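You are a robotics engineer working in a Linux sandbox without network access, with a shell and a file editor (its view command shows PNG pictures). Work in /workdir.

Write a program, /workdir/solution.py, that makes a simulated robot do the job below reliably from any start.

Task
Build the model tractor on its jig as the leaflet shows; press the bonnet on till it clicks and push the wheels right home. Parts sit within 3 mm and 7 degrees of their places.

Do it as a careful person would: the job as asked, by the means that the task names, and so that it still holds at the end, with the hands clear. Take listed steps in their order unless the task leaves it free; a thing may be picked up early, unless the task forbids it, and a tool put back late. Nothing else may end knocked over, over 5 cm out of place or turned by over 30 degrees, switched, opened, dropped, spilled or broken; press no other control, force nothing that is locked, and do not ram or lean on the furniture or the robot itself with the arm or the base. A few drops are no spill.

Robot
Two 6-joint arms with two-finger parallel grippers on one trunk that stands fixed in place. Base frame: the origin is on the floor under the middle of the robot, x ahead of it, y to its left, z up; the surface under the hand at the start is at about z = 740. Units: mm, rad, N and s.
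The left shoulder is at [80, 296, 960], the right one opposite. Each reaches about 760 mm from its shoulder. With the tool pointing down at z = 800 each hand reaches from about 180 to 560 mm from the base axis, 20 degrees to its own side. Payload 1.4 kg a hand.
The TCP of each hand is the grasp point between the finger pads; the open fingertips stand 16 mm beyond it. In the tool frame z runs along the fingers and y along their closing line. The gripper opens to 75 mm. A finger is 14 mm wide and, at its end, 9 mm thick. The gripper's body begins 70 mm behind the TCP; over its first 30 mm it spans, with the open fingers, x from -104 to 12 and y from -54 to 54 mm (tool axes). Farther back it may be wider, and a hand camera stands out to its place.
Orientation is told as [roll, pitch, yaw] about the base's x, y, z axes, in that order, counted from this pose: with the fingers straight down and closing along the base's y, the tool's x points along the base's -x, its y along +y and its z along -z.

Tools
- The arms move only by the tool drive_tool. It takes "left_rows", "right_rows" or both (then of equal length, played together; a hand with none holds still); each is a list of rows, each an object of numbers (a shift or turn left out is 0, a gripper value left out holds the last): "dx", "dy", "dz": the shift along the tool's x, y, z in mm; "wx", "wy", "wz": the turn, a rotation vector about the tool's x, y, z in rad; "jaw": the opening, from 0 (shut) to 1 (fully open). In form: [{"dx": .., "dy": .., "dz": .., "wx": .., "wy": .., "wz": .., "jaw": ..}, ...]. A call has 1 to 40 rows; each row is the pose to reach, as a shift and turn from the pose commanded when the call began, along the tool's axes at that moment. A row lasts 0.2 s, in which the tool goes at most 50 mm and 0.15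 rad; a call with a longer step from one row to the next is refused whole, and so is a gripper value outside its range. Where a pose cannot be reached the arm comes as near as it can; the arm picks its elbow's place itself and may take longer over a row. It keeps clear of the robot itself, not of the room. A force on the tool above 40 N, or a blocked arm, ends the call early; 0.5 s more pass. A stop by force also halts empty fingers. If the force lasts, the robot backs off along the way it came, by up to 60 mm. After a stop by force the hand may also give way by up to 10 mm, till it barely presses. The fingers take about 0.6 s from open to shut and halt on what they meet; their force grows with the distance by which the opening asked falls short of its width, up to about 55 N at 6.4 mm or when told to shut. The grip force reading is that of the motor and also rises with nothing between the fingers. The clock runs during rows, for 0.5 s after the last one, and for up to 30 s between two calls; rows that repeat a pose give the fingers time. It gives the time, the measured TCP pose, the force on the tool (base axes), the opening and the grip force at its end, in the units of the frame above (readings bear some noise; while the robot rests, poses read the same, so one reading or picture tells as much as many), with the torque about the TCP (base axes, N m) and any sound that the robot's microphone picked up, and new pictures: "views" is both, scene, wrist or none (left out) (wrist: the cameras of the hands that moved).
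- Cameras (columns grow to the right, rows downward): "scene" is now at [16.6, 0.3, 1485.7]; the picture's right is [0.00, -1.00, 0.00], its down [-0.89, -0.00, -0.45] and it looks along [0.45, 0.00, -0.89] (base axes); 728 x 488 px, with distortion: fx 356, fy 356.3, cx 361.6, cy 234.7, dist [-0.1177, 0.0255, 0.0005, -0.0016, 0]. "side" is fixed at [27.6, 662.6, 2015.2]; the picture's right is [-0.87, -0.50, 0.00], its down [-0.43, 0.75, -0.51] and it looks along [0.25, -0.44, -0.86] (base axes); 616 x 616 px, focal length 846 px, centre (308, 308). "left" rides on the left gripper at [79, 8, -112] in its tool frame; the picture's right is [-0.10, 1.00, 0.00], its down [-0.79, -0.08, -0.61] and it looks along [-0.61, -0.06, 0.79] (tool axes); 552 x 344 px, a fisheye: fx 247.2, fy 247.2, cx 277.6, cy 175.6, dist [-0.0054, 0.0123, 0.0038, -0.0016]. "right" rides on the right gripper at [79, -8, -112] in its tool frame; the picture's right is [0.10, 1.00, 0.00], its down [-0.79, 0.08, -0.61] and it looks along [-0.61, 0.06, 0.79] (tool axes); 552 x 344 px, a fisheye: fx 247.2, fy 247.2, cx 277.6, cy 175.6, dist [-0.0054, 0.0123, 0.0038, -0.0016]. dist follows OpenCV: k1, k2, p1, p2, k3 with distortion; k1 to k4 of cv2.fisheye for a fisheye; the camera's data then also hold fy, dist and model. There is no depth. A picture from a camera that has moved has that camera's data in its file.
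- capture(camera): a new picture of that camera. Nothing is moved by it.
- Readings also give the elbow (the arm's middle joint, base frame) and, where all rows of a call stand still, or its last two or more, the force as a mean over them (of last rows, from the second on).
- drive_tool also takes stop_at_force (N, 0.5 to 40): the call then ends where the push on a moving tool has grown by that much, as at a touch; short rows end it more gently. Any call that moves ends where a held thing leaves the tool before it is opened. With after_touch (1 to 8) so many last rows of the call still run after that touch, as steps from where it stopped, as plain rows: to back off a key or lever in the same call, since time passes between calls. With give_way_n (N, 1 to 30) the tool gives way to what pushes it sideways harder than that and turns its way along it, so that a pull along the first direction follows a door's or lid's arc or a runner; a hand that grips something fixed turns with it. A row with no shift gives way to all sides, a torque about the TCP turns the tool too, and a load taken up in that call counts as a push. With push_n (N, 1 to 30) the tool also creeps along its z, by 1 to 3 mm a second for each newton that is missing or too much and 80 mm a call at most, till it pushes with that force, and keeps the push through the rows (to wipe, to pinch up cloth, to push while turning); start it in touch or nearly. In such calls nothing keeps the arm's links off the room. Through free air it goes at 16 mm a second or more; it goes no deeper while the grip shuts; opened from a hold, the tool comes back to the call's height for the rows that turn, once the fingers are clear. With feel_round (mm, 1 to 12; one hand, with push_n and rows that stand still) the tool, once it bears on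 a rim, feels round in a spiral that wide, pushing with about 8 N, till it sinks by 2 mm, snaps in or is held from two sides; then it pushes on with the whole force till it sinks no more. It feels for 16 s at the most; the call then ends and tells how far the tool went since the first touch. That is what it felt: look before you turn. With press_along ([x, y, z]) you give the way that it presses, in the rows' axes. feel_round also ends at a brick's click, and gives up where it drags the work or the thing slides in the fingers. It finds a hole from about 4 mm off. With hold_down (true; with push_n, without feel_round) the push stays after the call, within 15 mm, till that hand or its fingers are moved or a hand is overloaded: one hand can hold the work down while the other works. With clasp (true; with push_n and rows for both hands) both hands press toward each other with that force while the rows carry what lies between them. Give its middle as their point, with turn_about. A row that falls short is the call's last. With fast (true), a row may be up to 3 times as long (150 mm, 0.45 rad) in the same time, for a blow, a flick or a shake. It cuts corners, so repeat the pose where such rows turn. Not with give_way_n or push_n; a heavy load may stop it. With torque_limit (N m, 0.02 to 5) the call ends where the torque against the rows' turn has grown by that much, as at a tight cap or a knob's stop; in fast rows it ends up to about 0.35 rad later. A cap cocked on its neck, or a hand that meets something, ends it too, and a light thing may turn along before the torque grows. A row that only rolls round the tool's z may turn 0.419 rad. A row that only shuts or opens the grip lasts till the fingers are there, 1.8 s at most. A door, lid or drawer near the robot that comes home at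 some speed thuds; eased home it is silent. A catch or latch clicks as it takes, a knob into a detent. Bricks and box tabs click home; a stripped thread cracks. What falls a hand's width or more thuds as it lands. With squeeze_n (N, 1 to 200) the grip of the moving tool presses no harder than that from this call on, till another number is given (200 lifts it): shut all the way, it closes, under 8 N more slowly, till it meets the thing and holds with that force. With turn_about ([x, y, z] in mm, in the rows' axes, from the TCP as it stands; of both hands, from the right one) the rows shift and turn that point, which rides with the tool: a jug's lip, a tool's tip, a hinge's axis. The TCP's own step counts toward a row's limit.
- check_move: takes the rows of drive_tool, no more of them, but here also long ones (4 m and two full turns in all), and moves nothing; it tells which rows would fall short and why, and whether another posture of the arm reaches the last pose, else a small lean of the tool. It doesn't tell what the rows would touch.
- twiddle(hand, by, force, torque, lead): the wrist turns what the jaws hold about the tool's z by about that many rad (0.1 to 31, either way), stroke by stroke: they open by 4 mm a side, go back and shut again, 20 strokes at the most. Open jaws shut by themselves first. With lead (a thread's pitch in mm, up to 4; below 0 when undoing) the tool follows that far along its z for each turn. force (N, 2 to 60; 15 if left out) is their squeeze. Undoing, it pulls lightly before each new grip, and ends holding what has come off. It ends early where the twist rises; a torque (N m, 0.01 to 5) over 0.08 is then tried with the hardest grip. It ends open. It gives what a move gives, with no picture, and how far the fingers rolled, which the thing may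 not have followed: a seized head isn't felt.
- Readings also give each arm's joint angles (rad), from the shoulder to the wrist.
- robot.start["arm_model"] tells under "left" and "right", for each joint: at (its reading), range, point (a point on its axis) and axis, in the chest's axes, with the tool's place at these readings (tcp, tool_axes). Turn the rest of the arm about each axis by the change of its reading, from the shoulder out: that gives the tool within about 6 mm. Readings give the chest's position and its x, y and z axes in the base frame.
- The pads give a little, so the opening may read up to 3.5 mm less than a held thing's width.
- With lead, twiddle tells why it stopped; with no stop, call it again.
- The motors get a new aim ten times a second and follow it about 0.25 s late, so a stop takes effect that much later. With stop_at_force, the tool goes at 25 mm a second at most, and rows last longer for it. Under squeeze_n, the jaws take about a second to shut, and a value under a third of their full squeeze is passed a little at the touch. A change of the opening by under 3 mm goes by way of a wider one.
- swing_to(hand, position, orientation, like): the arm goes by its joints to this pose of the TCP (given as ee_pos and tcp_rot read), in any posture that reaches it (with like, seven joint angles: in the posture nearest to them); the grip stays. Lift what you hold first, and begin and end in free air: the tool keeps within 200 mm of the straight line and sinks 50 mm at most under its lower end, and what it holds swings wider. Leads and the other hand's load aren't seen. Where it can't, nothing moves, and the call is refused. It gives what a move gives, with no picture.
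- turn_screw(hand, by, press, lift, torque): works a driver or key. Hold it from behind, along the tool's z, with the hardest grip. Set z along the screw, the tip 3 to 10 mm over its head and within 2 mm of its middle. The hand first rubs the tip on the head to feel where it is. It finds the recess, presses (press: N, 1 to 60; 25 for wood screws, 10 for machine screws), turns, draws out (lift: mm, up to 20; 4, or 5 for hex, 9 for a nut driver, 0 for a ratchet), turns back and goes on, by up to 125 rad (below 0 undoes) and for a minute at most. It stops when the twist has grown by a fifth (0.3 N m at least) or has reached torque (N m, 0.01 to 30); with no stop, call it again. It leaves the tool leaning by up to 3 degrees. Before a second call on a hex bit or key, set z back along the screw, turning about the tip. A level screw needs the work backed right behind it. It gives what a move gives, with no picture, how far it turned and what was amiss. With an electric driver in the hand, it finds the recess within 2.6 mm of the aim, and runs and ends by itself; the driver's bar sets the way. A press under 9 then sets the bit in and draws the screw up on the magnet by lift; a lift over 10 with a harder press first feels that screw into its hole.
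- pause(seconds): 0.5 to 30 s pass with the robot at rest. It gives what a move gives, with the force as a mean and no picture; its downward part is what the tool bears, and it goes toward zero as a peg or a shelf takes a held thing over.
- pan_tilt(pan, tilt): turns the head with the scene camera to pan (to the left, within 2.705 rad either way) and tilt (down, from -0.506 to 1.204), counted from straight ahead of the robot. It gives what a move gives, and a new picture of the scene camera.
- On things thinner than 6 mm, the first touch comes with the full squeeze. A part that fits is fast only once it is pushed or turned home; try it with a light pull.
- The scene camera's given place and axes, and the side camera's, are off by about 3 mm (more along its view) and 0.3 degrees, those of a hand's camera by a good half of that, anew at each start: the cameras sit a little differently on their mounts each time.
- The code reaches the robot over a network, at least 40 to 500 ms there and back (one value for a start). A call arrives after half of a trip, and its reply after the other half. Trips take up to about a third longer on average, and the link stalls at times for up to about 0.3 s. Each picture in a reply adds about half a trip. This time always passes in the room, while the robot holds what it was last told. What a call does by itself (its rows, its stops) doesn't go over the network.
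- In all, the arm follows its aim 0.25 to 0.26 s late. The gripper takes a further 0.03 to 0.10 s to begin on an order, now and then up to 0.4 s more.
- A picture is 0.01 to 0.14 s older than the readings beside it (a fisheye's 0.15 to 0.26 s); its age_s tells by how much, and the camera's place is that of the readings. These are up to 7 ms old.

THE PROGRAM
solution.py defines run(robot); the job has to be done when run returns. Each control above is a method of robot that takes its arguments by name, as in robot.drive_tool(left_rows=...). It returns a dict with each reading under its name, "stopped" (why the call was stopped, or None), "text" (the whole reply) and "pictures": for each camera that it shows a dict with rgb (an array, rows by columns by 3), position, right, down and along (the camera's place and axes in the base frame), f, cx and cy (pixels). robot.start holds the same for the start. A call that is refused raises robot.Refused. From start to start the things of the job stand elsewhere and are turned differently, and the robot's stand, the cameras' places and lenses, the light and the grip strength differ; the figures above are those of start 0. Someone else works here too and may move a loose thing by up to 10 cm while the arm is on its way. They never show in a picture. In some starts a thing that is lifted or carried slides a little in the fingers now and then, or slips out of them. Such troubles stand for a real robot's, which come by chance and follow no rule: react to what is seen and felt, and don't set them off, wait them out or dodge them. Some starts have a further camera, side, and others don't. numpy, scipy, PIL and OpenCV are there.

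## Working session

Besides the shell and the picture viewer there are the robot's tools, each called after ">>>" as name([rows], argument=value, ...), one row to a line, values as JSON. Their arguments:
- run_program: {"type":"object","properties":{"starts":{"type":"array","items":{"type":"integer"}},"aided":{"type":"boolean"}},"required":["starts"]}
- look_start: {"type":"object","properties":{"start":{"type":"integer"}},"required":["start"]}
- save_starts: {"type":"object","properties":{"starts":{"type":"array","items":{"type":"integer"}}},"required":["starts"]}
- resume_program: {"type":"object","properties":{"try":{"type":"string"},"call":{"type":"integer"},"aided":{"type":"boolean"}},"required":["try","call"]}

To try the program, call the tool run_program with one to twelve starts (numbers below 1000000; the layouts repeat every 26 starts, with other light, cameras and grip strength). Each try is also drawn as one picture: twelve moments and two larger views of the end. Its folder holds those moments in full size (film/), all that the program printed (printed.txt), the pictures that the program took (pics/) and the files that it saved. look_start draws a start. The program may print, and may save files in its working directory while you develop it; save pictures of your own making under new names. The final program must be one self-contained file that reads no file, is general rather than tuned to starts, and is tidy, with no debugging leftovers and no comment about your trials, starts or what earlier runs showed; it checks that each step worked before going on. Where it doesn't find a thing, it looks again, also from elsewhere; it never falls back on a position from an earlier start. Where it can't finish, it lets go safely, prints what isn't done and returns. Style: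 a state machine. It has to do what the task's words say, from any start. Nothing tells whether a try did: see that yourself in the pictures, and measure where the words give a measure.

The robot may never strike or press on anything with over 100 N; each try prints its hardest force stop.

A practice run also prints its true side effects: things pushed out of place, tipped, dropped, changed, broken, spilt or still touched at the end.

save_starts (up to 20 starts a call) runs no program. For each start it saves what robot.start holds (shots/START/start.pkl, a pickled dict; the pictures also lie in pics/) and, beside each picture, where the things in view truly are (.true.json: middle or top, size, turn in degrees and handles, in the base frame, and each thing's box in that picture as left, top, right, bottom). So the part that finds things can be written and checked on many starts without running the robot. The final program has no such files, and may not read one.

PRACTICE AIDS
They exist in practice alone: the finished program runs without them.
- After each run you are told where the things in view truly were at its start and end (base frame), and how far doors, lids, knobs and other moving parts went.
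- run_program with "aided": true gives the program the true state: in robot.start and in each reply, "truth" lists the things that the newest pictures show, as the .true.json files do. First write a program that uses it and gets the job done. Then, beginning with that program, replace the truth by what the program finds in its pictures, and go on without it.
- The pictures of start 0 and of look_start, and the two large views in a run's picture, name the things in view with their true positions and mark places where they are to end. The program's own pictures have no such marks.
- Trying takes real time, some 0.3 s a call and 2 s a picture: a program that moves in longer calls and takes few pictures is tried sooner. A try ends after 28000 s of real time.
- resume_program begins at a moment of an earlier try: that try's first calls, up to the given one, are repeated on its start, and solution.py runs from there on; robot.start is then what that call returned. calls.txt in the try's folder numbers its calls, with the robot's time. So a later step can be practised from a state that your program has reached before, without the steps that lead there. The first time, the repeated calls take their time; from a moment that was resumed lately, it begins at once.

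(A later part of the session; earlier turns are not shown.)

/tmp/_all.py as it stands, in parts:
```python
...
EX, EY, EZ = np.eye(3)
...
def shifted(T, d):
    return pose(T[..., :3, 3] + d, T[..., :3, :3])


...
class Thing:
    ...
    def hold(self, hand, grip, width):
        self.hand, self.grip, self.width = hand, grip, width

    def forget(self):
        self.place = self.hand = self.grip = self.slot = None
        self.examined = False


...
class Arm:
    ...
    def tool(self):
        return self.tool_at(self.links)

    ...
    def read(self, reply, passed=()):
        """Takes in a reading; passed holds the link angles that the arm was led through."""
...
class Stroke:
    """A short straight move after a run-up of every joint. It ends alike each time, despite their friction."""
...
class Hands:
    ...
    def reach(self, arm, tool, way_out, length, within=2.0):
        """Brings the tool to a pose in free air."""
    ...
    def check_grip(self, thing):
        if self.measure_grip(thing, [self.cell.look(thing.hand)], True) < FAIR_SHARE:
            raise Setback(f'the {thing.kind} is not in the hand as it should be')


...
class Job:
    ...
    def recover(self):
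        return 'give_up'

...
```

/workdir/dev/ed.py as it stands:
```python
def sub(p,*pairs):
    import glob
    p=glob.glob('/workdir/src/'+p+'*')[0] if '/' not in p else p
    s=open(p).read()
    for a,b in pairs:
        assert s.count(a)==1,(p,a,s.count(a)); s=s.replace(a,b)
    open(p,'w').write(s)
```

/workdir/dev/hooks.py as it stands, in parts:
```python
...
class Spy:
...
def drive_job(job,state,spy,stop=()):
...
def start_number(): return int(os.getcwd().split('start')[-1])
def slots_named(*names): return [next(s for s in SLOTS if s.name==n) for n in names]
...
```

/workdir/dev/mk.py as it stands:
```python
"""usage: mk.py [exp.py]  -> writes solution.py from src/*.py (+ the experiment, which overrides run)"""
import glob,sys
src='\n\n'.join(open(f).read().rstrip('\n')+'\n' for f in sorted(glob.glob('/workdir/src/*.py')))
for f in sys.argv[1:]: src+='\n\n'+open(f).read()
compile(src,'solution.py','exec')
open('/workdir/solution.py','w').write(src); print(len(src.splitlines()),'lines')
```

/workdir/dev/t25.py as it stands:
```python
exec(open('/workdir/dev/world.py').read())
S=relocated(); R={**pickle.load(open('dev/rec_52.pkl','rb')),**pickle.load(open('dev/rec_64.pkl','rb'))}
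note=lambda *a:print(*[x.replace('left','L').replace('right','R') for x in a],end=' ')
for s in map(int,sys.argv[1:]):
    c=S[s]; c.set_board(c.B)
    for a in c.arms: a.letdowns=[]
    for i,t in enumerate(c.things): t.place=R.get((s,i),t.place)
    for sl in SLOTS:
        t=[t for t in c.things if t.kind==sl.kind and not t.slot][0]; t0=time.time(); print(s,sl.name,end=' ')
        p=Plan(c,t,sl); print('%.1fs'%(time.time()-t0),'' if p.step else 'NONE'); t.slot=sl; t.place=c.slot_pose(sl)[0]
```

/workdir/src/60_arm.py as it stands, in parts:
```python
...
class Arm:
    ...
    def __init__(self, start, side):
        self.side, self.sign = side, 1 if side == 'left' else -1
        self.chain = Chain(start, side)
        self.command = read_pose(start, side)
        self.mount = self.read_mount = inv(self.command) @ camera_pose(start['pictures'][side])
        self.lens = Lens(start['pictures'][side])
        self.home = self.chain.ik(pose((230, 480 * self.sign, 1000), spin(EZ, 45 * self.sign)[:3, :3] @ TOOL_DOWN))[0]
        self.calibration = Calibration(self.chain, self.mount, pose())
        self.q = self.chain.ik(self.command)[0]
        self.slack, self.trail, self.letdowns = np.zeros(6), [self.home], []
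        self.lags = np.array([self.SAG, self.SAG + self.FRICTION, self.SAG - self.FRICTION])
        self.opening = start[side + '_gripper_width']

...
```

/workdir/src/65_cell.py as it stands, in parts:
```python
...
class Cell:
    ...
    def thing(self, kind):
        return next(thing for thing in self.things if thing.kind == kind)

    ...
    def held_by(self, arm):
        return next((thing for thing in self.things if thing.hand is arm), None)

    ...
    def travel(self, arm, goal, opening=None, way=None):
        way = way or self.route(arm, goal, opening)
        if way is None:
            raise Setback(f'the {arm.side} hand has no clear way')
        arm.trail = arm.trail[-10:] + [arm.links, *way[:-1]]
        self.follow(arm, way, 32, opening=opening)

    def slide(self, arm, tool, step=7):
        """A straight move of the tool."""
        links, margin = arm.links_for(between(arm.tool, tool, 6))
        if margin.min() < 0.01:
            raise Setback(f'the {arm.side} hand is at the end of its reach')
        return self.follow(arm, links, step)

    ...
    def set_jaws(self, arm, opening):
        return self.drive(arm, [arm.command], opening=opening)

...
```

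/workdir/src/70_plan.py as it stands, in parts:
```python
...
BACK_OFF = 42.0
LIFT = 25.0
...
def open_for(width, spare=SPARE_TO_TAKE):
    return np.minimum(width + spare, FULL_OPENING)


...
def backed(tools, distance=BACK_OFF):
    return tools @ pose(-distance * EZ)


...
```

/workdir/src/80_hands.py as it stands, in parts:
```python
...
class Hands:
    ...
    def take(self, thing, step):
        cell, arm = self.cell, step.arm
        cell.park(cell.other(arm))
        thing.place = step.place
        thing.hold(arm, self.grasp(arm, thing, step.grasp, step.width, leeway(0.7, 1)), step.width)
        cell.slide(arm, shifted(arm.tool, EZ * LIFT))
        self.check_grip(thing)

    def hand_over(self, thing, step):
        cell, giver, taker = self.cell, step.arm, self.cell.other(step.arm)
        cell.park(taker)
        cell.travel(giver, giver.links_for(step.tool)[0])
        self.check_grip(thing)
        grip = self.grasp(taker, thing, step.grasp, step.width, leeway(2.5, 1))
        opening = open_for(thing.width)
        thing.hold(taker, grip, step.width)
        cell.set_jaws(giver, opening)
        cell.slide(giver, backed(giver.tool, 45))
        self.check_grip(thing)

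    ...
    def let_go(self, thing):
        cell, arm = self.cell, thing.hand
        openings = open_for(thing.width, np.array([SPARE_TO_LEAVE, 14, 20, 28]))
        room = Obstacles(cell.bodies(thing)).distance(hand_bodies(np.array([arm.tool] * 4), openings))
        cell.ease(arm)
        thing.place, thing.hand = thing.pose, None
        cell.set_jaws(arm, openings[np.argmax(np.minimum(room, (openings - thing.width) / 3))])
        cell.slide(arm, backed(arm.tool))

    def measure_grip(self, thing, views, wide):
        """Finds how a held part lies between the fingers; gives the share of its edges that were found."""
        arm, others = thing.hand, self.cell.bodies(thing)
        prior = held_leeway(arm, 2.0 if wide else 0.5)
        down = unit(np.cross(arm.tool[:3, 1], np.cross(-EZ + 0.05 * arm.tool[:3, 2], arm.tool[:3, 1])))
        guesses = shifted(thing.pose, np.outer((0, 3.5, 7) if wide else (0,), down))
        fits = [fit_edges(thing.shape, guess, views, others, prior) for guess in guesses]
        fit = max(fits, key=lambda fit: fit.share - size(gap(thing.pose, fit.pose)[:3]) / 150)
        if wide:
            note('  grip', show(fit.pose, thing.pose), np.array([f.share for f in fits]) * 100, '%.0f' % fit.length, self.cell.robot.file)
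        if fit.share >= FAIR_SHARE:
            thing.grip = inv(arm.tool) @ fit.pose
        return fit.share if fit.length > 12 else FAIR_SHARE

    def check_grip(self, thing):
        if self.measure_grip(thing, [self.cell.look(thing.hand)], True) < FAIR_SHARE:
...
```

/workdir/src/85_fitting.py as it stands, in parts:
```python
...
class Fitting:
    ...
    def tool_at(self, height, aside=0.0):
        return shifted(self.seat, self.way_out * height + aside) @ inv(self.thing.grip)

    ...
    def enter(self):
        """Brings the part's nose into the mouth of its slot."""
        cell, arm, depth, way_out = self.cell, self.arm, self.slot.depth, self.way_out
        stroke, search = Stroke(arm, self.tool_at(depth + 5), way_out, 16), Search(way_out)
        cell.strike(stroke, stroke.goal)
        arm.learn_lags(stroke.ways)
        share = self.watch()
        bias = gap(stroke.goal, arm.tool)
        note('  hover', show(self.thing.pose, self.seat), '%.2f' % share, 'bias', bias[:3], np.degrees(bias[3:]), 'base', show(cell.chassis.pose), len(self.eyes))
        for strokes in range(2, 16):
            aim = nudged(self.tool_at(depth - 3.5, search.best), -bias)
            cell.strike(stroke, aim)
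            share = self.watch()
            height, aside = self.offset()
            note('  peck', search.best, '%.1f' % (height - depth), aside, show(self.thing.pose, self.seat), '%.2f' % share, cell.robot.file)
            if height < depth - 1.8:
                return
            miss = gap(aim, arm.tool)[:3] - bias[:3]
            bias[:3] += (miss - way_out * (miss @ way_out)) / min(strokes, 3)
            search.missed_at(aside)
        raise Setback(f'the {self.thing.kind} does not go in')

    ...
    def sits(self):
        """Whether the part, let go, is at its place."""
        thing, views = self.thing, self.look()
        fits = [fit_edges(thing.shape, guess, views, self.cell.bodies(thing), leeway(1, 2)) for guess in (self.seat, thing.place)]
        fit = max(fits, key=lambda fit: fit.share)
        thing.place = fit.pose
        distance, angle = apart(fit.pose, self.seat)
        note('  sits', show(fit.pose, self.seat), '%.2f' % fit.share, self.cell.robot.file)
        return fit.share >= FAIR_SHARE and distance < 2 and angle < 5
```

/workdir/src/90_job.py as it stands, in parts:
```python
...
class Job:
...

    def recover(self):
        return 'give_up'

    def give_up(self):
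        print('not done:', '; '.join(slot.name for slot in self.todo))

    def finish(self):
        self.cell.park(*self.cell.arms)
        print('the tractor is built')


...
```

```bash
cd /workdir; python3 - <<'EOF'
exec(open('dev/ed.py').read())
sub('60_',("self.slack, self.trail, self.letdowns = np.zeros(6), [self.home], []","self.slack, self.trail, self.letdowns, self.errand = np.zeros(6), [self.home], [], None"))
sub('65_',("        arm.trail = arm.trail[-10:] + [arm.links, *way[:-1]]\n","        arm.trail, arm.errand = arm.trail[-10:] + [arm.links, *way[:-1]], None\n"))
sub('80_',("""        thing.place = fit.pose
        self.reach(arm, tool, -tool[:3, 2], BACK_OFF)
        thing.examined = False
""","""        thing.place, thing.examined = fit.pose, False
        arm.errand = SimpleNamespace(tool=tool, back=backed(tool), opening=open_for(width))
        self.reach(arm, tool, -tool[:3, 2], BACK_OFF)
"""),
("""        cell.slide(arm, shifted(arm.tool, EZ * LIFT))
        self.check_grip(thing)
""","""        arm.errand.back = shifted(arm.tool, EZ * LIFT)
        cell.slide(arm, arm.errand.back)
        self.check_grip(thing)
        arm.errand = None
"""),
("""        thing.hold(taker, grip, step.width)
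""","""        thing.hold(taker, grip, step.width)
        taker.errand = None
"""),
("""        cell.set_jaws(arm, openings[np.argmax(np.minimum(room, (openings - thing.width) / 3))])
        cell.slide(arm, backed(arm.tool))
""","""        cell.set_jaws(arm, openings[np.argmax(np.minimum(room, (openings - thing.width) / 3))])
        arm.errand = SimpleNamespace(tool=arm.tool, back=backed(arm.tool), opening=arm.opening)
        cell.slide(arm, arm.errand.back)
        arm.errand = None

    def withdraw(self, arm):
        \"\"\"After a setback: takes a hand back into free air, and notes the pose that let it down.\"\"\"
        cell, held, errand = self.cell, self.cell.held_by(arm), arm.errand
        if held and arm.opening < held.width - 6:
            print(f'the {held.kind} has left the {arm.side} hand')
            held.forget()
        if errand:
            arm.errand = None
            arm.letdowns.append(errand.tool)
            if not cell.held_by(arm):
                cell.set_jaws(arm, errand.opening)
            cell.slide(arm, errand.back)
"""))
sub('85_',("""        stroke, search = Stroke(""","""        arm.errand = SimpleNamespace(tool=self.tool_at(0), back=arm.tool, opening=open_for(self.thing.width))
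        stroke, search = Stroke("""))
sub('90_',("""    def recover(self):
        return 'give_up'
""","""    def recover(self):
        for arm in self.cell.arms:
            self.hands.withdraw(arm)
        if not self.ready:
            return 'set_up'
        if self.part and self.part.hand:
            self.hands.check_grip(self.part)
            return 'plan'
        return 'choose'
"""))
EOF
cat > dev/x.py <<'EOF'
def run(robot):
    spy=Spy(robot); job=Job(spy)
    order={4:['steering wheel','mudguard, right','mudguard, left'],5:['mudguard, left','mudguard, right','steering wheel'],3:['rear wheel, right','front wheel, right'],6:['front wheel, right','rear wheel, right'],7:['rear wheel, left','rear wheel, right'],8:['front wheel, left','front wheel, right']}[start_number()]
    job.todo=slots_named(*order)
    drive_job(job,'set_up',spy)
    import resource; print('rss',resource.getrusage(resource.RUSAGE_SELF).ru_maxrss//1024,'cpu',time.process_time())
EOF
python3 dev/mk.py dev/hooks.py dev/x.py; sed -i "s/        for a in c.arms: a.letdowns=\[\]/&/" dev/t25.py; export OMP_NUM_THREADS=1 OPENBLAS_NUM_THREADS=1; (python3 dev/t25.py 52 62 > /tmp/a.txt 2>&1 & python3 dev/t25.py 64 76 > /tmp/b.txt 2>&1; wait); cat /tmp/a.txt /tmp/b.txt
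```

```text
2444 lines
52 radiator   plan 0.0 take/L insert/L 1.0s 
52 engine   plan 0.3 take/L insert/L 0.5s 
52 bonnet   plan 0.1 take/L insert/L 0.2s 
52 exhaust   plan 0.0 take/L insert/L 0.9s 
52 seat   plan 0.5 take/L insert/L 0.2s 
52 steering wheel   plan 0.2 take/L insert/L 0.3s 
52 mudguard, right   plan 4.5 take/L hand_over/L insert/R 1.1s 
52 mudguard, left   plan 4.1 take/L put_down/L insert/L 0.5s 
52 front wheel, right   plan 1.2 take/L insert/L 1.2s 
52 front wheel, left   plan 3.2 take/R hand_over/R insert/L 5.0s 
52 rear wheel, right   plan 0.8 take/R insert/R 0.4s 
52 rear wheel, left   plan 0.6 take/R insert/R 0.4s 
62 radiator   plan 0.0 take/L insert/L 0.1s 
62 engine   plan 3.5 take/L hand_over/L insert/R 1.7s 
62 bonnet   plan 0.3 take/L insert/L 0.1s 
62 exhaust   plan 0.0 take/L insert/L 0.7s 
62 seat   plan 1.0 take/L insert/L 0.1s 
62 steering wheel   plan 0.4 take/L insert/L 0.2s 
62 mudguard, right 0.5s NONE
62 mudguard, left   plan 5.4 take/R hand_over/R insert/L 0.6s 
62 front wheel, right   plan 3.7 take/R hand_over/R insert/L 2.0s 
62 front wheel, left   plan 4.2 take/R hand_over/R insert/L 2.2s 
62 rear wheel, right   plan 0.0 take/R insert/R 0.4s 
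62 rear wheel, left   plan 0.0 take/R insert/R 0.4s 
64 radiator   plan 0.4 take/L insert/L 1.0s 
64 engine   plan 0.3 take/L insert/L 0.6s 
64 bonnet   plan 0.0 take/L insert/L 0.1s 
64 exhaust   plan 0.0 take/L insert/L 0.8s 
64 seat   plan 5.4 take/L put_down/L insert/L 1.4s 
64 steering wheel   plan 0.4 take/L insert/L 0.3s 
64 mudguard, right   plan 4.0 take/L hand_over/L insert/R 1.4s 
64 mudguard, left   plan 4.5 take/R hand_over/R insert/L 0.7s 
64 front wheel, right   plan 3.2 take/R hand_over/R insert/L 7.5s 
64 front wheel, left   plan 3.2 take/R hand_over/R insert/L 4.8s 
64 rear wheel, right   plan 0.0 take/R insert/R 0.5s 
64 rear wheel, left   plan 0.0 take/R insert/R 0.4s 
76 radiator   plan 0.0 take/L insert/L 0.2s 
76 engine   plan 0.3 take/L insert/L 0.1s 
76 bonnet   plan 0.3 take/L insert/L 0.1s 
76 exhaust   plan 0.0 take/L insert/L 0.7s 
76 seat   plan 1.2 take/R insert/R 0.1s 
76 steering wheel   plan 0.4 take/L insert/L 0.2s 
76 mudguard, right 0.4s NONE
76 mudguard, left   plan 3.8 take/L hand_over/L insert/R 0.9s 
76 front wheel, right   plan 3.7 take/R hand_over/R insert/L 2.0s 
76 front wheel, left   plan 4.4 take/R hand_over/R insert/L 2.1s 
76 rear wheel, right   plan 0.0 take/R insert/R 0.4s 
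76 rear wheel, left   plan 0.0 take/R insert/R 0.4s 
```

>>> run_program(starts=[3,4,5,6,7,8], aided=true)

```text
start 3: the program ran to its end; ended at 259 s after 101 calls; force stops 0; side effects: none; picture: runs/022_start3/film.png
truly, at the start (base frame, mm): engine block middle [444.0, 208.0, 765.0], turned -52.0 degrees; radiator middle [499.0, 31.0, 770.0], turned -165.0 degrees; exhaust stack middle [425.0, 110.0, 776.0], turned -90.0 degrees; steering wheel middle [330.0, 334.0, 746.0], turned 123.0 degrees; tractor seat middle [288.0, 248.0, 769.0], turned 74.0 degrees; mudguard middle [569.0, 159.0, 758.0], turned 90.0 degrees; big rear wheel middle [290.0, -240.0, 791.0], turned -90.0 degrees; small front wheel middle [505.0, -185.0, 774.0], turned -90.0 degrees; mudguard middle [541.0, -367.0, 757.0], turned 3.0 degrees; big rear wheel middle [390.0, -300.0, 791.0], turned -90.0 degrees; small front wheel middle [505.0, -280.0, 774.0], turned -90.0 degrees; bonnet middle [360.0, 174.0, 766.0], turned -109.0 degrees
truly, at the end (base frame, mm): engine block middle [431.0, 211.0, 765.0], turned -51.0 degrees; radiator middle [489.0, 35.0, 770.0], turned -164.0 degrees; exhaust stack middle [413.0, 113.0, 776.0], turned -89.0 degrees; steering wheel middle [330.0, 334.0, 746.0], turned 123.0 degrees; tractor seat middle [274.0, 248.0, 769.0], turned 75.0 degrees; mudguard middle [565.0, 161.0, 756.0], turned 87.0 degrees; big rear wheel middle [408.0, -100.0, 793.0], turned -83.0 degrees; small front wheel middle [401.0, 25.0, 775.0], turned -94.0 degrees; mudguard middle [540.0, -366.0, 756.0], turned 6.0 degrees; big rear wheel middle [385.0, -298.0, 792.0], turned -89.0 degrees; small front wheel middle [500.0, -276.0, 774.0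], turned -89.0 degrees; bonnet middle [348.0, 176.0, 766.0], turned -108.0 degrees
 94 pics/044_right.png
  plan 0.0 insert/right
[33] insert rear wheel, right
  grip (0.2 -0.6 -0.0|0.7 0.1 0.2) [58.9 59.1 59. ] 303 pics/050_left.png
[37] enter rear wheel, right
  hover (27.9 -1.0 2.1|-0.1 -0.3 0.0) 0.62 bias [-0.5 -2.  -1. ] [-0.2 -0.  -0.3] base (0.1 -0.1 -0.0|0.0 0.1 -0.0) 2
  peck [ 0. -0.  0.] -0.0 [0.  0.2 0.6] (23.4 0.6 -0.2|0.2 0.2 0.3) 0.64 pics/057_left.png
  peck [-0.   0.  -0.1] 0.6 [-0.  -0.1 -0.1] (24.0 0.0 0.2|-0.0 -0.3 0.6) 0.64 pics/060_left.png
  peck [-0.   0.1 -0.3] 1.1 [-0.  -0.8 -1. ] (24.5 -0.9 0.8|0.2 -0.2 0.5) 0.64 pics/064_left.png
  peck [ 0.   0.3 -0.2] 1.1 [ 0.  -0.2 -0.5] (24.5 -0.4 0.2|-0.1 -0.1 0.5) 0.64 pics/067_left.png
  peck [ 0.   0.4 -0. ] 1.1 [ 0.   0.2 -0.3] (24.5 -0.2 -0.2|0.1 -0.1 0.5) 0.64 pics/071_left.png
  peck [ 0.  -0.4  0.5] -2.6 [0.  0.3 1.1] (20.8 1.2 -0.4|-0.3 0.0 0.6) 0.64 pics/074_left.png
[58] push_home rear wheel, right
  pressed 8 (-0.2 0.8 -0.3|0.7 1.3 0.6) 0.57 [10.3, -0.9, 1.3] base (-0.5 0.2 0.0|0.0 0.0 -0.3) pics/078_left.png
[61] release rear wheel, right
[64] check rear wheel, right
  sits (-0.6 -3.4 -0.3|-0.0 -1.0 -9.3) 0.60 pics/083_left.png
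the rear wheel does not sit right
[66] choose front wheel, right
changed steering wheel
  plan 0.0 take/right insert/right
  plan 0.0 take/right insert/right
[69] examine front wheel, right
  identify front wheel front wheel q0.70 e0.73 (135.5 -134.9 23.3|89.9 0.1 -0.3)
  plan 0.0 take/right insert/right
[74] take front wheel, right
  refit (0.2 0.1 0.4|-0.0 -0.3 0.1) 0.69 171 pics/097_right.png
  reach [-2.2 -1.6 -5. ] [-0.3  0.7 -0.3]
  reach [0.3 0.4 0.4] [ 0.2 -0.1 -0.1]
  width 46.4 of 46.2 (0.5 0.1 0.7|-0.2 0.1 -0.2)
  grip (0.4 0.1 0.3|0.0 -0.2 0.0) [60.1 59.3 59.3] 208 pics/103_right.png
  plan 0.0 insert/right
[81] insert front wheel, right
  grip (-0.5 -0.0 -0.3|0.0 0.3 -0.1) [62.5 62.7 62.3] 305 pics/108_left.png
[85] enter front wheel, right
  hover (-20.4 0.2 -0.7|0.2 -0.3 -0.3) 0.61 bias [-0.1 -0.  -0.8] [-0.1  0.3  0. ] base (1.4 0.7 0.1|-0.0 0.1 0.1) 2
  peck [ 0. -0.  0.] -2.8 [-0.  -0.7 -1.6] (-12.8 0.7 -1.5|-0.1 0.1 0.1) 0.59 pics/114_left.png
[91] push_home front wheel, right
  pressed 8 (13.8 -5.1 -5.2|-1.2 -3.4 0.3) 0.39 [10.6, 2.8, -2.4] base (0.1 0.3 0.0|0.0 0.0 -0.1) pics/118_left.png
[94] release front wheel, right
[97] check front wheel, right
  sits (9.1 -4.8 -5.3|-1.4 -6.9 -0.2) 0.42 pics/123_left.png
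the front wheel does not sit right
[99] choose 
[99] finish 
the tractor is built
rss 331 cpu 48.515525676

start 4: the program ran to its end; ended at 629 s after 178 calls; force stops 0; side effects: tr front0 is still touched; picture: runs/022_start4/film.png
truly, at the start (base frame, mm): engine block middle [520.0, -40.0, 765.0], turned -131.0 degrees; radiator middle [323.0, -71.0, 770.0], turned 50.0 degrees; exhaust stack middle [475.0, 160.0, 776.0], turned -90.0 degrees; steering wheel middle [474.0, 229.0, 756.0], turned 91.0 degrees; tractor seat middle [448.0, 350.0, 759.0], turned -49.0 degrees; mudguard middle [552.0, 60.0, 759.0], turned -42.0 degrees; big rear wheel middle [340.0, -190.0, 791.0], turned -90.0 degrees; small front wheel middle [555.0, -135.0, 774.0], turned -90.0 degrees; mudguard middle [490.0, -180.0, 759.0], turned -115.0 degrees; big rear wheel middle [440.0, -250.0, 791.0], turned -90.0 degrees; small front wheel middle [555.0, -230.0, 774.0], turned -90.0 degrees; bonnet middle [355.0, 159.0, 766.0], turned 88.0 degrees; tractor chassis middle [420.0, 0.0, 816.0], turned -90.0 degrees; tractor kit board middle [455.0, 0.0, 769.0], turned -90.0 degrees
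truly, at the end (base frame, mm): engine block middle [520.0, -40.0, 765.0], turned -131.0 degrees; radiator middle [323.0, -71.0, 770.0], turned 50.0 degrees; exhaust stack middle [475.0, 160.0, 776.0], turned -90.0 degrees; steering wheel middle [420.0, -15.0, 850.0], turned 30.0 degrees; tractor seat middle [448.0, 350.0, 759.0], turned -49.0 degrees; mudguard middle [552.0, 60.0, 759.0], turned -42.0 degrees; big rear wheel middle [340.0, -190.0, 791.0], turned -90.0 degrees; small front wheel middle [556.0, -133.0, 774.0], turned -90.0 degrees; mudguard middle [490.0, -180.0, 759.0], turned -115.0 degrees; big rear wheel middle [440.0, -250.0, 791.0], turned -89.0 degrees; small front wheel middle [555.0, -230.0, 774.0], turned -90.0 degrees; bonnet middle [355.0, 159.0, 766.0], turned 88.0 degrees; tractor chassis middle [420.0, 1.0, 816.0], turned -90.0 degrees; tractor kit board middle [455.0, 0.0, 769.0], turned -90.0 degrees; tractor leaflet middle [760.0, -5.0, 873.0], turned -91.0 degrees
, right
  refit (-0.1 -0.0 0.0|0.1 -0.1 0.0) 0.70 146 pics/152_right.png
  reach [-2.5  0.5 -9.9] [-0.   0.5  0.3]
  reach [-1.8  0.6 -9. ] [0.1 0.4 0.2]
  reach [ 0.1 -0.6 -9.1] [-0.1  0.1 -0.2]
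take: the right hand does not get to its place
[125] recover mudguard, right
[127] choose mudguard, right
  plan 16.0 take/right hand_over/right insert/left
[129] examine mudguard, right
  identify mudguard mudguard q0.86 e0.72 (88.7 -188.3 2.0|-19.2 -88.4 -19.3)
  plan 15.8 take/right hand_over/right insert/left
[133] take mudguard, right
  refit (-0.1 -0.2 -0.0|0.1 -0.3 -0.1) 0.70 147 pics/167_right.png
  reach [ -2.1   1.5 -12.8] [-0.1  0.6  0.2]
  reach [ -2.   -0.3 -13.7] [0.1 0.5 0.1]
  reach [  0.8   0.5 -15.1] [0.9 0.2 0.1]
take: the right hand does not get to its place
[138] recover mudguard, right
[140] choose mudguard, right
  plan 17.5 take/right hand_over/right insert/left
[142] examine mudguard, right
  identify mudguard mudguard q0.78 e0.69 (88.7 -188.6 1.9|-19.4 -88.6 -19.3)
  plan 18.6 take/right hand_over/right insert/left
[146] take mudguard, right
  refit (-0.1 0.0 -0.1|-0.0 -0.2 -0.1) 0.70 148 pics/180_right.png
  reach [ -2.6   0.5 -13.5] [-0.1  0.7  0.3]
  reach [ -0.9   0.4 -13.2] [0.1 0.4 0.1]
  reach [ -2.1  -0.6 -13.6] [-0.2  0.4 -0. ]
take: the right hand does not get to its place
[151] recover mudguard, right
[153] choose mudguard, right
  plan 20.9 take/right hand_over/right insert/left
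[155] examine mudguard, right
  identify mudguard mudguard q0.88 e0.74 (88.6 -188.4 2.1|-19.3 -88.3 -19.3)
  plan 20.8 take/right hand_over/right insert/left
[159] take mudguard, right
  refit (-0.1 -0.2 -0.1|0.1 -0.3 0.0) 0.68 148 pics/196_right.png
  reach [ -3.1   1.  -12.9] [-0.2  0.8  0.2]
  reach [ -1.7  -0.  -13.1] [0.  0.5 0. ]
  reach [ -2.4  -0.5 -12.7] [-0.1  0.5  0.2]
take: the right hand does not get to its place
[165] recover mudguard, right
[167] choose mudguard, right
  plan 21.7 take/right hand_over/right insert/left
[169] examine mudguard, right
  identify mudguard mudguard q0.86 e0.67 (88.5 -188.4 2.1|-19.7 -88.3 -19.6)
  plan 23.3 take/right hand_over/right insert/left
[173] take mudguard, right
  refit (-0.0 -0.2 -0.1|0.3 -0.2 0.0) 0.70 146 pics/209_right.png
  reach [ -2.    0.6 -13.9] [0.  0.6 0.1]
  reach [ -1.9   0.5 -13. ] [-0.   0.3  0.1]
  reach [ -2.    0.9 -11.7] [-0.3  0.4  0.2]
take: the right hand does not get to its place
[178] give_up mudguard, right
not done: mudguard, right; mudguard, left
rss 333 cpu 123.382107454

start 5: the program ran to its end; ended at 210 s after 72 calls; force stops 0; side effects: none; picture: runs/022_start5/film.png
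truly, at the start (base frame, mm): engine block middle [418.0, 339.0, 755.0], turned 23.0 degrees; radiator middle [541.0, 284.0, 770.0], turned -174.0 degrees; exhaust stack middle [475.0, 160.0, 776.0], turned -90.0 degrees; steering wheel middle [528.0, 230.0, 756.0], turned -47.0 degrees; tractor seat middle [294.0, 347.0, 753.0], turned 118.0 degrees; mudguard middle [615.0, -201.0, 760.0], turned 43.0 degrees; big rear wheel middle [340.0, -190.0, 791.0], turned -90.0 degrees; small front wheel middle [555.0, -135.0, 774.0], turned -90.0 degrees; mudguard middle [331.0, 41.0, 759.0], turned 98.0 degrees; big rear wheel middle [440.0, -250.0, 791.0], turned -90.0 degrees; small front wheel middle [555.0, -230.0, 774.0], turned -90.0 degrees; bonnet middle [405.0, 206.0, 766.0], turned -90.0 degrees; tractor chassis middle [420.0, 0.0, 816.0], turned -90.0 degrees; tractor kit board middle [455.0, 0.0, 769.0], turned -90.0 degrees
truly, at the end (base frame, mm): engine block middle [418.0, 339.0, 755.0], turned 23.0 degrees; radiator middle [541.0, 284.0, 770.0], turned -174.0 degrees; exhaust stack middle [475.0, 160.0, 776.0], turned -90.0 degrees; steering wheel middle [528.0, 230.0, 756.0], turned -47.0 degrees; tractor seat middle [294.0, 347.0, 753.0], turned 118.0 degrees; mudguard middle [615.0, -201.0, 760.0], turned 43.0 degrees; big rear wheel middle [340.0, -190.0, 791.0], turned -90.0 degrees; small front wheel middle [555.0, -135.0, 774.0], turned -90.0 degrees; mudguard middle [383.0, -54.0, 829.0], turned 90.0 degrees; big rear wheel middle [440.0, -250.0, 791.0], turned -90.0 degrees; small front wheel middle [555.0, -230.0, 774.0], turned -90.0 degrees; bonnet middle [405.0, 206.0, 766.0], turned -90.0 degrees; tractor leaflet middle [745.0,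 0.0, 873.0], turned -90.0 degrees; tractor kit board middle [455.0, 0.0, 769.0], turned -90.0 degrees; tractor chassis middle [420.0, 0.0, 816.0], turned -90.0 degrees
[0] set_up mudguard, left
holder rear wheel 0.56
holder rear wheel 0.63
holder front wheel 0.43
holder front wheel 0.45
holder exhaust 0.38
mount (0.7 -2.8 -0.7|-0.2 -0.0 0.1) 0.66
mount (-1.4 1.1 0.3|0.1 -0.1 -0.0) 0.71
chassis (0.2 0.1 0.0|0.0 -0.1 -0.1) 0.75
    (set_up: cpu 16 real 100)
[23] choose mudguard, left
  plan 3.6 take/left hand_over/left insert/right
[24] examine mudguard, left
  identify mudguard mudguard q0.85 e0.75 (-109.0 38.1 1.8|-122.2 -8.6 -123.3)
  plan 3.7 take/left hand_over/left insert/right
[28] take mudguard, left
  refit (-0.2 0.0 0.4|-0.1 -0.8 0.1) 0.58 176 pics/041_left.png
  reach [ 1.3  0.7 -0.3] [0.  0.1 0.3]
  width 62.5 of 63.8 (1.1 -0.8 -0.2|0.2 -0.0 0.1)
  grip (0.2 -0.1 -1.6|0.1 0.6 -0.1) [55.3 54.6 53.8] 167 pics/046_left.png
  plan 3.2 hand_over/left insert/right
[35] hand_over mudguard, left
  grip (-0.1 0.1 0.4|-0.0 -1.6 0.0) [65.1 64.2 62.4] 168 pics/049_left.png
  refit (-2.8 -0.6 3.7|0.3 0.4 -0.8) 0.73 66 pics/051_right.png
  reach [0.1 1.9 2.2] [ 0.4 -0.5  0.6]
  reach [ 0.6  0.1 -0.3] [-0.   0.1 -0.3]
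  width 17.7 of 18.4 (-0.2 1.0 0.2|-0.4 0.0 -0.1)
  grip (-0.2 0.7 -2.3|0.6 0.0 0.1) [79.6 80.5 81.1] 76 pics/059_right.png
  plan 0.0 insert/right
[45] insert mudguard, left
  grip (0.1 -1.8 -1.6|0.2 0.1 0.0) [69.8 69.9 70.3] 201 pics/066_left.png
[50] enter mudguard, left
  hover (-4.5 0.2 15.6|-0.2 0.2 -0.5) 0.69 bias [ 4.2 -0.2  0.3] [-0.  -0.2 -0.5] base (0.3 -0.1 0.1|0.0 0.0 -0.0) 2
  peck [-0.  0.  0.] -2.3 [ 0.2 -0.2 -0. ] (-0.2 0.2 7.7|0.1 0.3 0.6) 0.71 pics/072_left.png
[56] push_home mudguard, left
  pressed 5 (1.5 -0.0 -1.4|0.2 -0.4 -0.1) 0.69 [1.7, -0.9, 9.4] base (-0.4 -0.2 0.2|0.0 -0.1 -0.4) pics/076_left.png
[59] release mudguard, left
[62] check mudguard, left
  sits (-0.3 -0.1 0.4|0.6 4.7 -0.6) 0.77 pics/081_left.png
[64] choose mudguard, right
[67] examine mudguard, right
  identify mudguard mudguard q0.98 e0.75 (180.5 -185.9 7.8|110.9 -34.2 76.7)
  identify front wheel front wheel q0.68 e0.65 (135.3 -229.6 23.5|90.0 0.1 -0.1)
no grasp takes the mudguard to its place
[72] give_up mudguard, right
not done: mudguard, right; steering wheel
rss 317 cpu 43.399386677

start 6: the program ran to its end; ended at 565 s after 182 calls; force stops 0; side effects: tr rear0 is still touched; picture: runs/022_start6/film.png
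truly, at the start (base frame, mm): engine block middle [544.0, 321.0, 765.0], turned 164.0 degrees; radiator middle [328.0, 121.0, 760.0], turned 39.0 degrees; exhaust stack middle [525.0, 260.0, 776.0], turned -90.0 degrees; steering wheel middle [549.0, 394.0, 756.0], turned -180.0 degrees; tractor seat middle [730.0, 347.0, 759.0], turned 9.0 degrees; mudguard middle [595.0, 167.0, 759.0], turned 6.0 degrees; big rear wheel middle [390.0, -90.0, 791.0], turned -90.0 degrees; small front wheel middle [605.0, -35.0, 774.0], turned -90.0 degrees; mudguard middle [376.0, 66.0, 759.0], turned -90.0 degrees; big rear wheel middle [490.0, -150.0, 791.0], turned -90.0 degrees; small front wheel middle [605.0, -130.0, 774.0], turned -90.0 degrees; bonnet middle [424.0, 273.0, 766.0], turned 28.0 degrees
truly, at the end (base frame, mm): engine block middle [543.0, 321.0, 765.0], turned 163.0 degrees; radiator middle [328.0, 121.0, 760.0], turned 39.0 degrees; exhaust stack middle [524.0, 260.0, 776.0], turned -90.0 degrees; steering wheel middle [548.0, 394.0, 756.0], turned -180.0 degrees; tractor seat middle [730.0, 347.0, 759.0], turned 9.0 degrees; mudguard middle [594.0, 167.0, 759.0], turned 6.0 degrees; big rear wheel middle [550.0, 49.0, 804.0], turned -90.0 degrees; small front wheel middle [504.0, 172.0, 775.0], turned -83.0 degrees; mudguard middle [375.0, 66.0, 759.0], turned -90.0 degrees; big rear wheel middle [489.0, -150.0, 792.0], turned -90.0 degrees; small front wheel middle [604.0, -130.0, 774.0], turned -90.0 degrees; bonnet middle [423.0, 273.0, 766.0], turned 28.0 degrees; tractor chassis middle [471.0, 101.0, 819.0], turned -88.0 degrees; tractor kit board middle [503.0, 100.0, 769.0], turned -90.0 degrees; tractor leaflet middle [784.0, 100.0, 873.0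], turned -89.0 degrees
t
   >> 158 hardest press of base, trunk or arm so far: 31 N
  grip (0.0 -0.4 0.6|-0.4 -0.0 -0.0) [66.8 67.  63.7] 95 pics/191_right.png
  plan 3.1 insert/right
[159] insert rear wheel, right
   >> 160 hardest press of base, trunk or arm so far: 31 N
   >> 161 hardest press of base, trunk or arm so far: 31 N
   >> 162 hardest press of base, trunk or arm so far: 31 N
  grip (0.1 0.4 -0.6|-1.9 -0.0 0.1) [64.9 65.2 65.4] 286 pics/197_left.png
[164] enter rear wheel, right
enter: the right hand is at the end of its reach
[164] recover rear wheel, right
recover: the right hand is at the end of its reach
[164] recover rear wheel, right
  grip (0.1 -0.2 -0.1|0.7 0.0 -0.1) [67.5 68.4 63.4] 94 pics/198_right.png
  plan 6.0 insert/right
  plan 3.1 hand_over/right insert/left
[165] hand_over rear wheel, right
   >> 166 hardest press of base, trunk or arm so far: 31 N
   >> 167 hardest press of base, trunk or arm so far: 31 N
  grip (-0.1 -0.2 -0.2|-0.2 -0.0 -0.0) [59.4 57.4 32.6] 95 pics/201_right.png
   >> 169 hardest press of base, trunk or arm so far: 31 N
  refit (0.4 -0.1 -0.5|-0.0 0.1 -0.3) 0.72 127 pics/204_left.png
   >> 171 hardest press of base, trunk or arm so far: 31 N
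  reach [ 1.5  1.6 -3.2] [ 0.3 -0.3 -0.1]
   >> 172 hardest press of base, trunk or arm so far: 31 N
  reach [-1.2  0.2  0.6] [-0.3 -0.1  0. ]
   >> 173 hardest press of base, trunk or arm so far: 31 N
  width 21.1 of 20.5 (0.5 0.5 0.8|0.3 0.3 -0.1)
   >> 174 hardest press of base, trunk or arm so far: 31 N
   >> 175 hardest press of base, trunk or arm so far: 31 N
  grip (-0.4 -1.6 1.7|1.1 -0.1 0.2) [56.9 58.1 58.3] 96 pics/210_left.png
  plan 0.0 insert/left
[176] insert rear wheel, right
   >> 177 the right forearm leant on something, up to 24 N | hardest press of base, trunk or arm so far: 31 N
   >> 178 the right forearm leant on something, up to 24 N | hardest press of base, trunk or arm so far: 31 N
   >> 179 the right forearm leant on something, up to 24 N | hardest press of base, trunk or arm so far: 31 N
  grip (0.9 6.4 12.0|0.4 0.6 0.6) [38.1 38.2 50.4] 290 pics/216_right.png
[181] enter rear wheel, right
enter: the left hand is at the end of its reach
[181] recover rear wheel, right
recover: the left hand is at the end of its reach
[181] recover rear wheel, right
  grip (-0.4 -0.2 2.0|-0.3 0.1 -0.0) [33.  33.5 29.9] 87 pics/217_left.png
recover: the rear wheel is not in the hand as it should be
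[182] give_up rear wheel, right
not done: rear wheel, right
rss 296 cpu 61.196203947

start 7: the program ran to its end; ended at 652 s after 299 calls; force stops 0; side effects: none; picture: runs/022_start7/film.png
truly, at the start (base frame, mm): engine block middle [305.0, -10.0, 765.0], turned -74.0 degrees; radiator middle [559.0, 198.0, 770.0], turned 89.0 degrees; exhaust stack middle [475.0, 60.0, 776.0], turned -90.0 degrees; steering wheel middle [438.0, 254.0, 746.0], turned 173.0 degrees; tractor seat middle [518.0, 96.0, 769.0], turned 144.0 degrees; mudguard middle [553.0, 7.0, 757.0], turned -25.0 degrees; big rear wheel middle [340.0, -290.0, 791.0], turned -90.0 degrees; small front wheel middle [555.0, -235.0, 774.0], turned -90.0 degrees; mudguard middle [308.0, -58.0, 759.0], turned -174.0 degrees; big rear wheel middle [440.0, -350.0, 791.0], turned -90.0 degrees; small front wheel middle [555.0, -330.0, 774.0], turned -90.0 degrees; bonnet middle [405.0, 106.0, 766.0], turned -90.0 degrees; tractor chassis middle [420.0, -100.0, 816.0], turned -90.0 degrees; tractor kit board middle [455.0, -100.0, 769.0], turned -90.0 degrees
truly, at the end (base frame, mm): engine block middle [308.0, -14.0, 765.0], turned -73.0 degrees; radiator middle [559.0, 197.0, 770.0], turned 89.0 degrees; exhaust stack middle [477.0, 58.0, 776.0], turned -89.0 degrees; steering wheel middle [438.0, 254.0, 746.0], turned 173.0 degrees; tractor seat middle [519.0, 95.0, 769.0], turned 145.0 degrees; mudguard middle [556.0, 6.0, 757.0], turned -25.0 degrees; big rear wheel middle [355.0, -169.0, 792.0], turned 126.0 degrees; small front wheel middle [560.0, -236.0, 774.0], turned -89.0 degrees; mudguard middle [308.0, -65.0, 759.0], turned 179.0 degrees; big rear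 wheel middle [456.0, -163.0, 792.0], turned 86.0 degrees; small front wheel middle [562.0, -331.0, 774.0], turned -89.0 degrees; bonnet middle [406.0, 103.0, 766.0], turned -89.0 degrees; tractor chassis middle [379.0, -103.0, 816.0], turned -79.0 degrees
 -0.4) 0.59 pics/265_left.png
  peck [-0.  -0.7  0.8] 6.8 [-0.  -1.3  0.8] (-30.2 1.6 0.9|0.1 2.5 -0.7) 0.59 pics/268_left.png
  peck [ 0.   0.7 -0.6] 7.8 [ 0.   0.3 -0.7] (-31.1 -0.4 -0.1|0.1 2.8 -0.7) 0.61 pics/272_left.png
  peck [ 0.  -0.4  0.8] 8.1 [-0.  -0.9 -1. ] (-31.5 0.8 -0.6|-0.0 2.8 -0.6) 0.60 pics/275_left.png
enter: the rear wheel does not go in
[238] recover rear wheel, right
  grip (0.4 1.2 -0.1|-0.0 -0.0 -0.1) [56.7 56.1 39.3] 95 pics/277_right.png
  plan 1.8 insert/right
[240] insert rear wheel, right
  grip (-0.4 0.8 -0.1|-0.1 0.0 0.1) [29.4 29.6 29.6] 300 pics/284_left.png
insert: the rear wheel is not in the hand as it should be
[246] recover rear wheel, right
  grip (-0.4 1.4 -0.3|-0.2 0.0 0.1) [61.3 60.6 60.9] 95 pics/285_right.png
  plan 1.8 insert/right
[247] insert rear wheel, right
  grip (0.2 -0.4 0.4|-0.6 -0.0 0.0) [41.8 42.1 41.9] 163 pics/291_left.png
[252] enter rear wheel, right
  hover (33.1 -0.1 -2.6|0.1 0.2 0.0) 0.39 bias [4.8 2.9 1.3] [ 0.1 -0.2 -0.1] base (-0.9 0.7 0.1|-0.1 -0.1 -0.2) 2
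  peck [-0.  0.  0.] 7.7 [ 0.  -1.7  7.3] (31.1 7.8 -2.1|0.3 0.0 3.2) 0.38 pics/297_left.png
  grip (0.1 -0.5 0.3|0.2 -0.1 -0.0) [33.4 33.5 33.7] 218 pics/300_left.png
enter: the rear wheel is not in the hand as it should be
[261] recover rear wheel, right
  grip (0.1 -0.7 0.3|-0.5 -0.0 -0.0) [65.  65.5 65.6] 95 pics/302_right.png
  plan 1.8 insert/right
[263] insert rear wheel, right
  grip (0.2 -0.2 -0.5|0.1 0.1 -0.0) [35.7 35.8 35.7] 237 pics/310_left.png
[270] enter rear wheel, right
  hover (-25.3 -2.2 -3.7|0.5 0.1 1.2) 0.36 bias [-2.5 -2.9 -3.5] [-0.4  1.   0.6] base (0.1 -0.5 -0.0|0.1 0.0 0.3) 2
  peck [0. 0. 0.] 2.6 [ 0.  -1.   1.3] (-26.0 1.7 -0.5|0.1 0.6 -1.0) 0.35 pics/316_left.png
  peck [0. 0. 0.] 2.2 [-0.   0.1  1.2] (-25.6 1.3 0.5|0.3 0.3 -0.8) 0.36 pics/319_left.png
  peck [0. 0. 0.] 2.3 [ 0.  -0.6 -0.5] (-25.7 -0.1 -0.6|0.3 0.4 -0.9) 0.37 pics/322_left.png
  peck [-0.   0.1 -0. ] 2.0 [-0.   0.8  2. ] (-25.4 1.9 1.3|0.3 0.3 -1.0) 0.36 pics/326_left.png
  peck [-0.   0.1 -0. ] -2.5 [0.  3.  0.1] (-20.9 -0.7 3.0|-0.2 0.3 -0.2) 0.36 pics/329_left.png
[288] push_home rear wheel, right
  pressed 8 (12.3 -1.5 -1.8|-0.0 -4.1 0.7) 0.43 [9.8, 0.5, -0.5] base (-0.0 0.0 0.0|-0.0 0.0 -0.0) pics/332_left.png
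[291] release rear wheel, right
[294] check rear wheel, right
  sits (1.2 0.1 0.2|-0.1 -5.9 -3.4) 0.14 pics/337_left.png
the rear wheel does not sit right
[296] choose 
[296] finish 
the tractor is built
rss 317 cpu 88.096966511

start 8: the program ran to its end; ended at 149 s after 42 calls; force stops 0; side effects: tr front1 is still touched; picture: runs/022_start8/film.png
truly, at the start (base frame, mm): engine block middle [511.0, -18.0, 765.0], turned 61.0 degrees; radiator middle [420.0, 295.0, 770.0], turned 170.0 degrees; exhaust stack middle [425.0, 210.0, 776.0], turned -90.0 degrees; steering wheel middle [455.0, 415.0, 746.0], turned 43.0 degrees; tractor seat middle [502.0, 307.0, 769.0], turned -119.0 degrees; mudguard middle [532.0, 211.0, 759.0], turned -177.0 degrees; big rear wheel middle [290.0, -140.0, 791.0], turned -90.0 degrees; small front wheel middle [505.0, -85.0, 774.0], turned -90.0 degrees; mudguard middle [441.0, -213.0, 755.0], turned -91.0 degrees; big rear wheel middle [390.0, -200.0, 791.0], turned -90.0 degrees; small front wheel middle [505.0, -180.0, 774.0], turned -90.0 degrees; bonnet middle [355.0, 256.0, 766.0], turned -90.0 degrees; tractor chassis middle [370.0, 50.0, 816.0], turned -90.0 degrees; tractor kit board middle [405.0, 50.0, 769.0], turned -90.0 degrees
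truly, at the end (base frame, mm): engine block middle [511.0, -18.0, 765.0], turned 61.0 degrees; radiator middle [420.0, 295.0, 770.0], turned 170.0 degrees; exhaust stack middle [425.0, 210.0, 776.0], turned -90.0 degrees; steering wheel middle [455.0, 415.0, 746.0], turned 43.0 degrees; tractor seat middle [502.0, 307.0, 769.0], turned -119.0 degrees; mudguard middle [532.0, 211.0, 759.0], turned -177.0 degrees; big rear wheel middle [290.0, -140.0, 791.0], turned -90.0 degrees; small front wheel middle [505.0, -85.0, 774.0], turned -90.0 degrees; mudguard middle [441.0, -213.0, 755.0], turned -91.0 degrees; big rear wheel middle [390.0, -200.0, 791.0], turned -90.0 degrees; small front wheel middle [504.0, -179.0, 798.0], turned -90.0 degrees; bonnet middle [355.0, 256.0, 766.0], turned -90.0 degrees; tractor chassis middle [370.0, 50.0, 816.0], turned -90.0 degrees; tractor kit board middle [405.0, 50.0, 769.0], turned -90.0 degrees; tractor leaflet middle [719.0, 50.0, 873.0], turned -88.0 degrees
hassis (0.3 0.2 0.1|0.0 0.0 -0.1) 0.72
    (set_up: cpu 18 real 108)
[22] choose front wheel, left
  plan 0.2 take/right insert/right
  plan 0.1 take/right insert/right
[23] examine front wheel, left
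  identify front wheel front wheel q0.52 e0.63 (135.3 -230.1 23.5|90.1 0.3 -0.0)
  identify front wheel front wheel q0.52 e0.67 (135.6 -134.6 23.0|90.0 0.3 0.1)
  plan 0.1 take/right insert/right
[27] take front wheel, left
  refit (0.1 -0.1 0.3|0.1 -0.2 -0.1) 0.65 181 pics/040_right.png
  reach [-3.3 -1.2 -2.7] [-0.5  0.4 -0.2]
  reach [ 0.4 -0.2  0.9] [ 0.1 -0.2 -0.1]
  width 46.4 of 46.2 (-0.2 0.7 0.7|-0.0 -0.0 -0.1)
  grip (0.3 0.1 1.1|0.0 0.4 -0.0) [57.1 56.6 53.7] 203 pics/046_right.png
  plan 0.2 insert/right
[34] insert front wheel, left
insert: the right hand has no clear way
[34] recover front wheel, left
  grip (0.2 0.0 0.2|0.0 0.5 -0.0) [58.3 57.5 56.2] 203 pics/047_right.png
  plan 0.3 insert/right
[35] insert front wheel, left
insert: the right hand has no clear way
[35] recover front wheel, left
  grip (0.1 0.0 0.0|0.0 -0.1 -0.0) [59.1 58.9 57.9] 203 pics/049_right.png
  plan 0.3 insert/right
[36] insert front wheel, left
insert: the right hand has no clear way
[36] recover front wheel, left
  grip (0.0 0.0 0.0|0.0 -0.1 -0.0) [58.8 58.8 57. ] 203 pics/050_right.png
  plan 0.3 insert/right
[37] insert front wheel, left
insert: the right hand has no clear way
[37] recover front wheel, left
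  grip (0.0 0.0 0.1|0.0 0.3 -0.0) [59.9 59.7 58.4] 203 pics/051_right.png
  plan 0.3 insert/right
[38] insert front wheel, left
insert: the right hand has no clear way
[38] recover front wheel, left
  grip (0.0 0.0 0.0|0.0 -0.0 -0.0) [60.2 60.3 59.5] 203 pics/053_right.png
  plan 0.3 insert/right
[39] insert front wheel, left
insert: the right hand has no clear way
[39] recover front wheel, left
  grip (-0.0 0.0 -0.0|0.0 -0.2 -0.0) [60.4 60.2 59.5] 203 pics/054_right.png
  plan 0.3 insert/right
[40] insert front wheel, left
insert: the right hand has no clear way
[40] recover front wheel, left
  grip (0.1 -0.0 0.0|0.0 -0.3 -0.0) [60.2 60.1 59.7] 203 pics/055_right.png
  plan 0.3 insert/right
[41] insert front wheel, left
insert: the right hand has no clear way
[41] recover front wheel, left
  grip (-0.1 -0.0 -0.1|0.0 -0.3 -0.0) [59.4 59.3 59.3] 203 pics/056_right.png
  plan 0.3 insert/right
[42] insert front wheel, left
insert: the right hand has no clear way
[42] give_up front wheel, left
not done: front wheel, left; front wheel, right
rss 328 cpu 47.557993994
```

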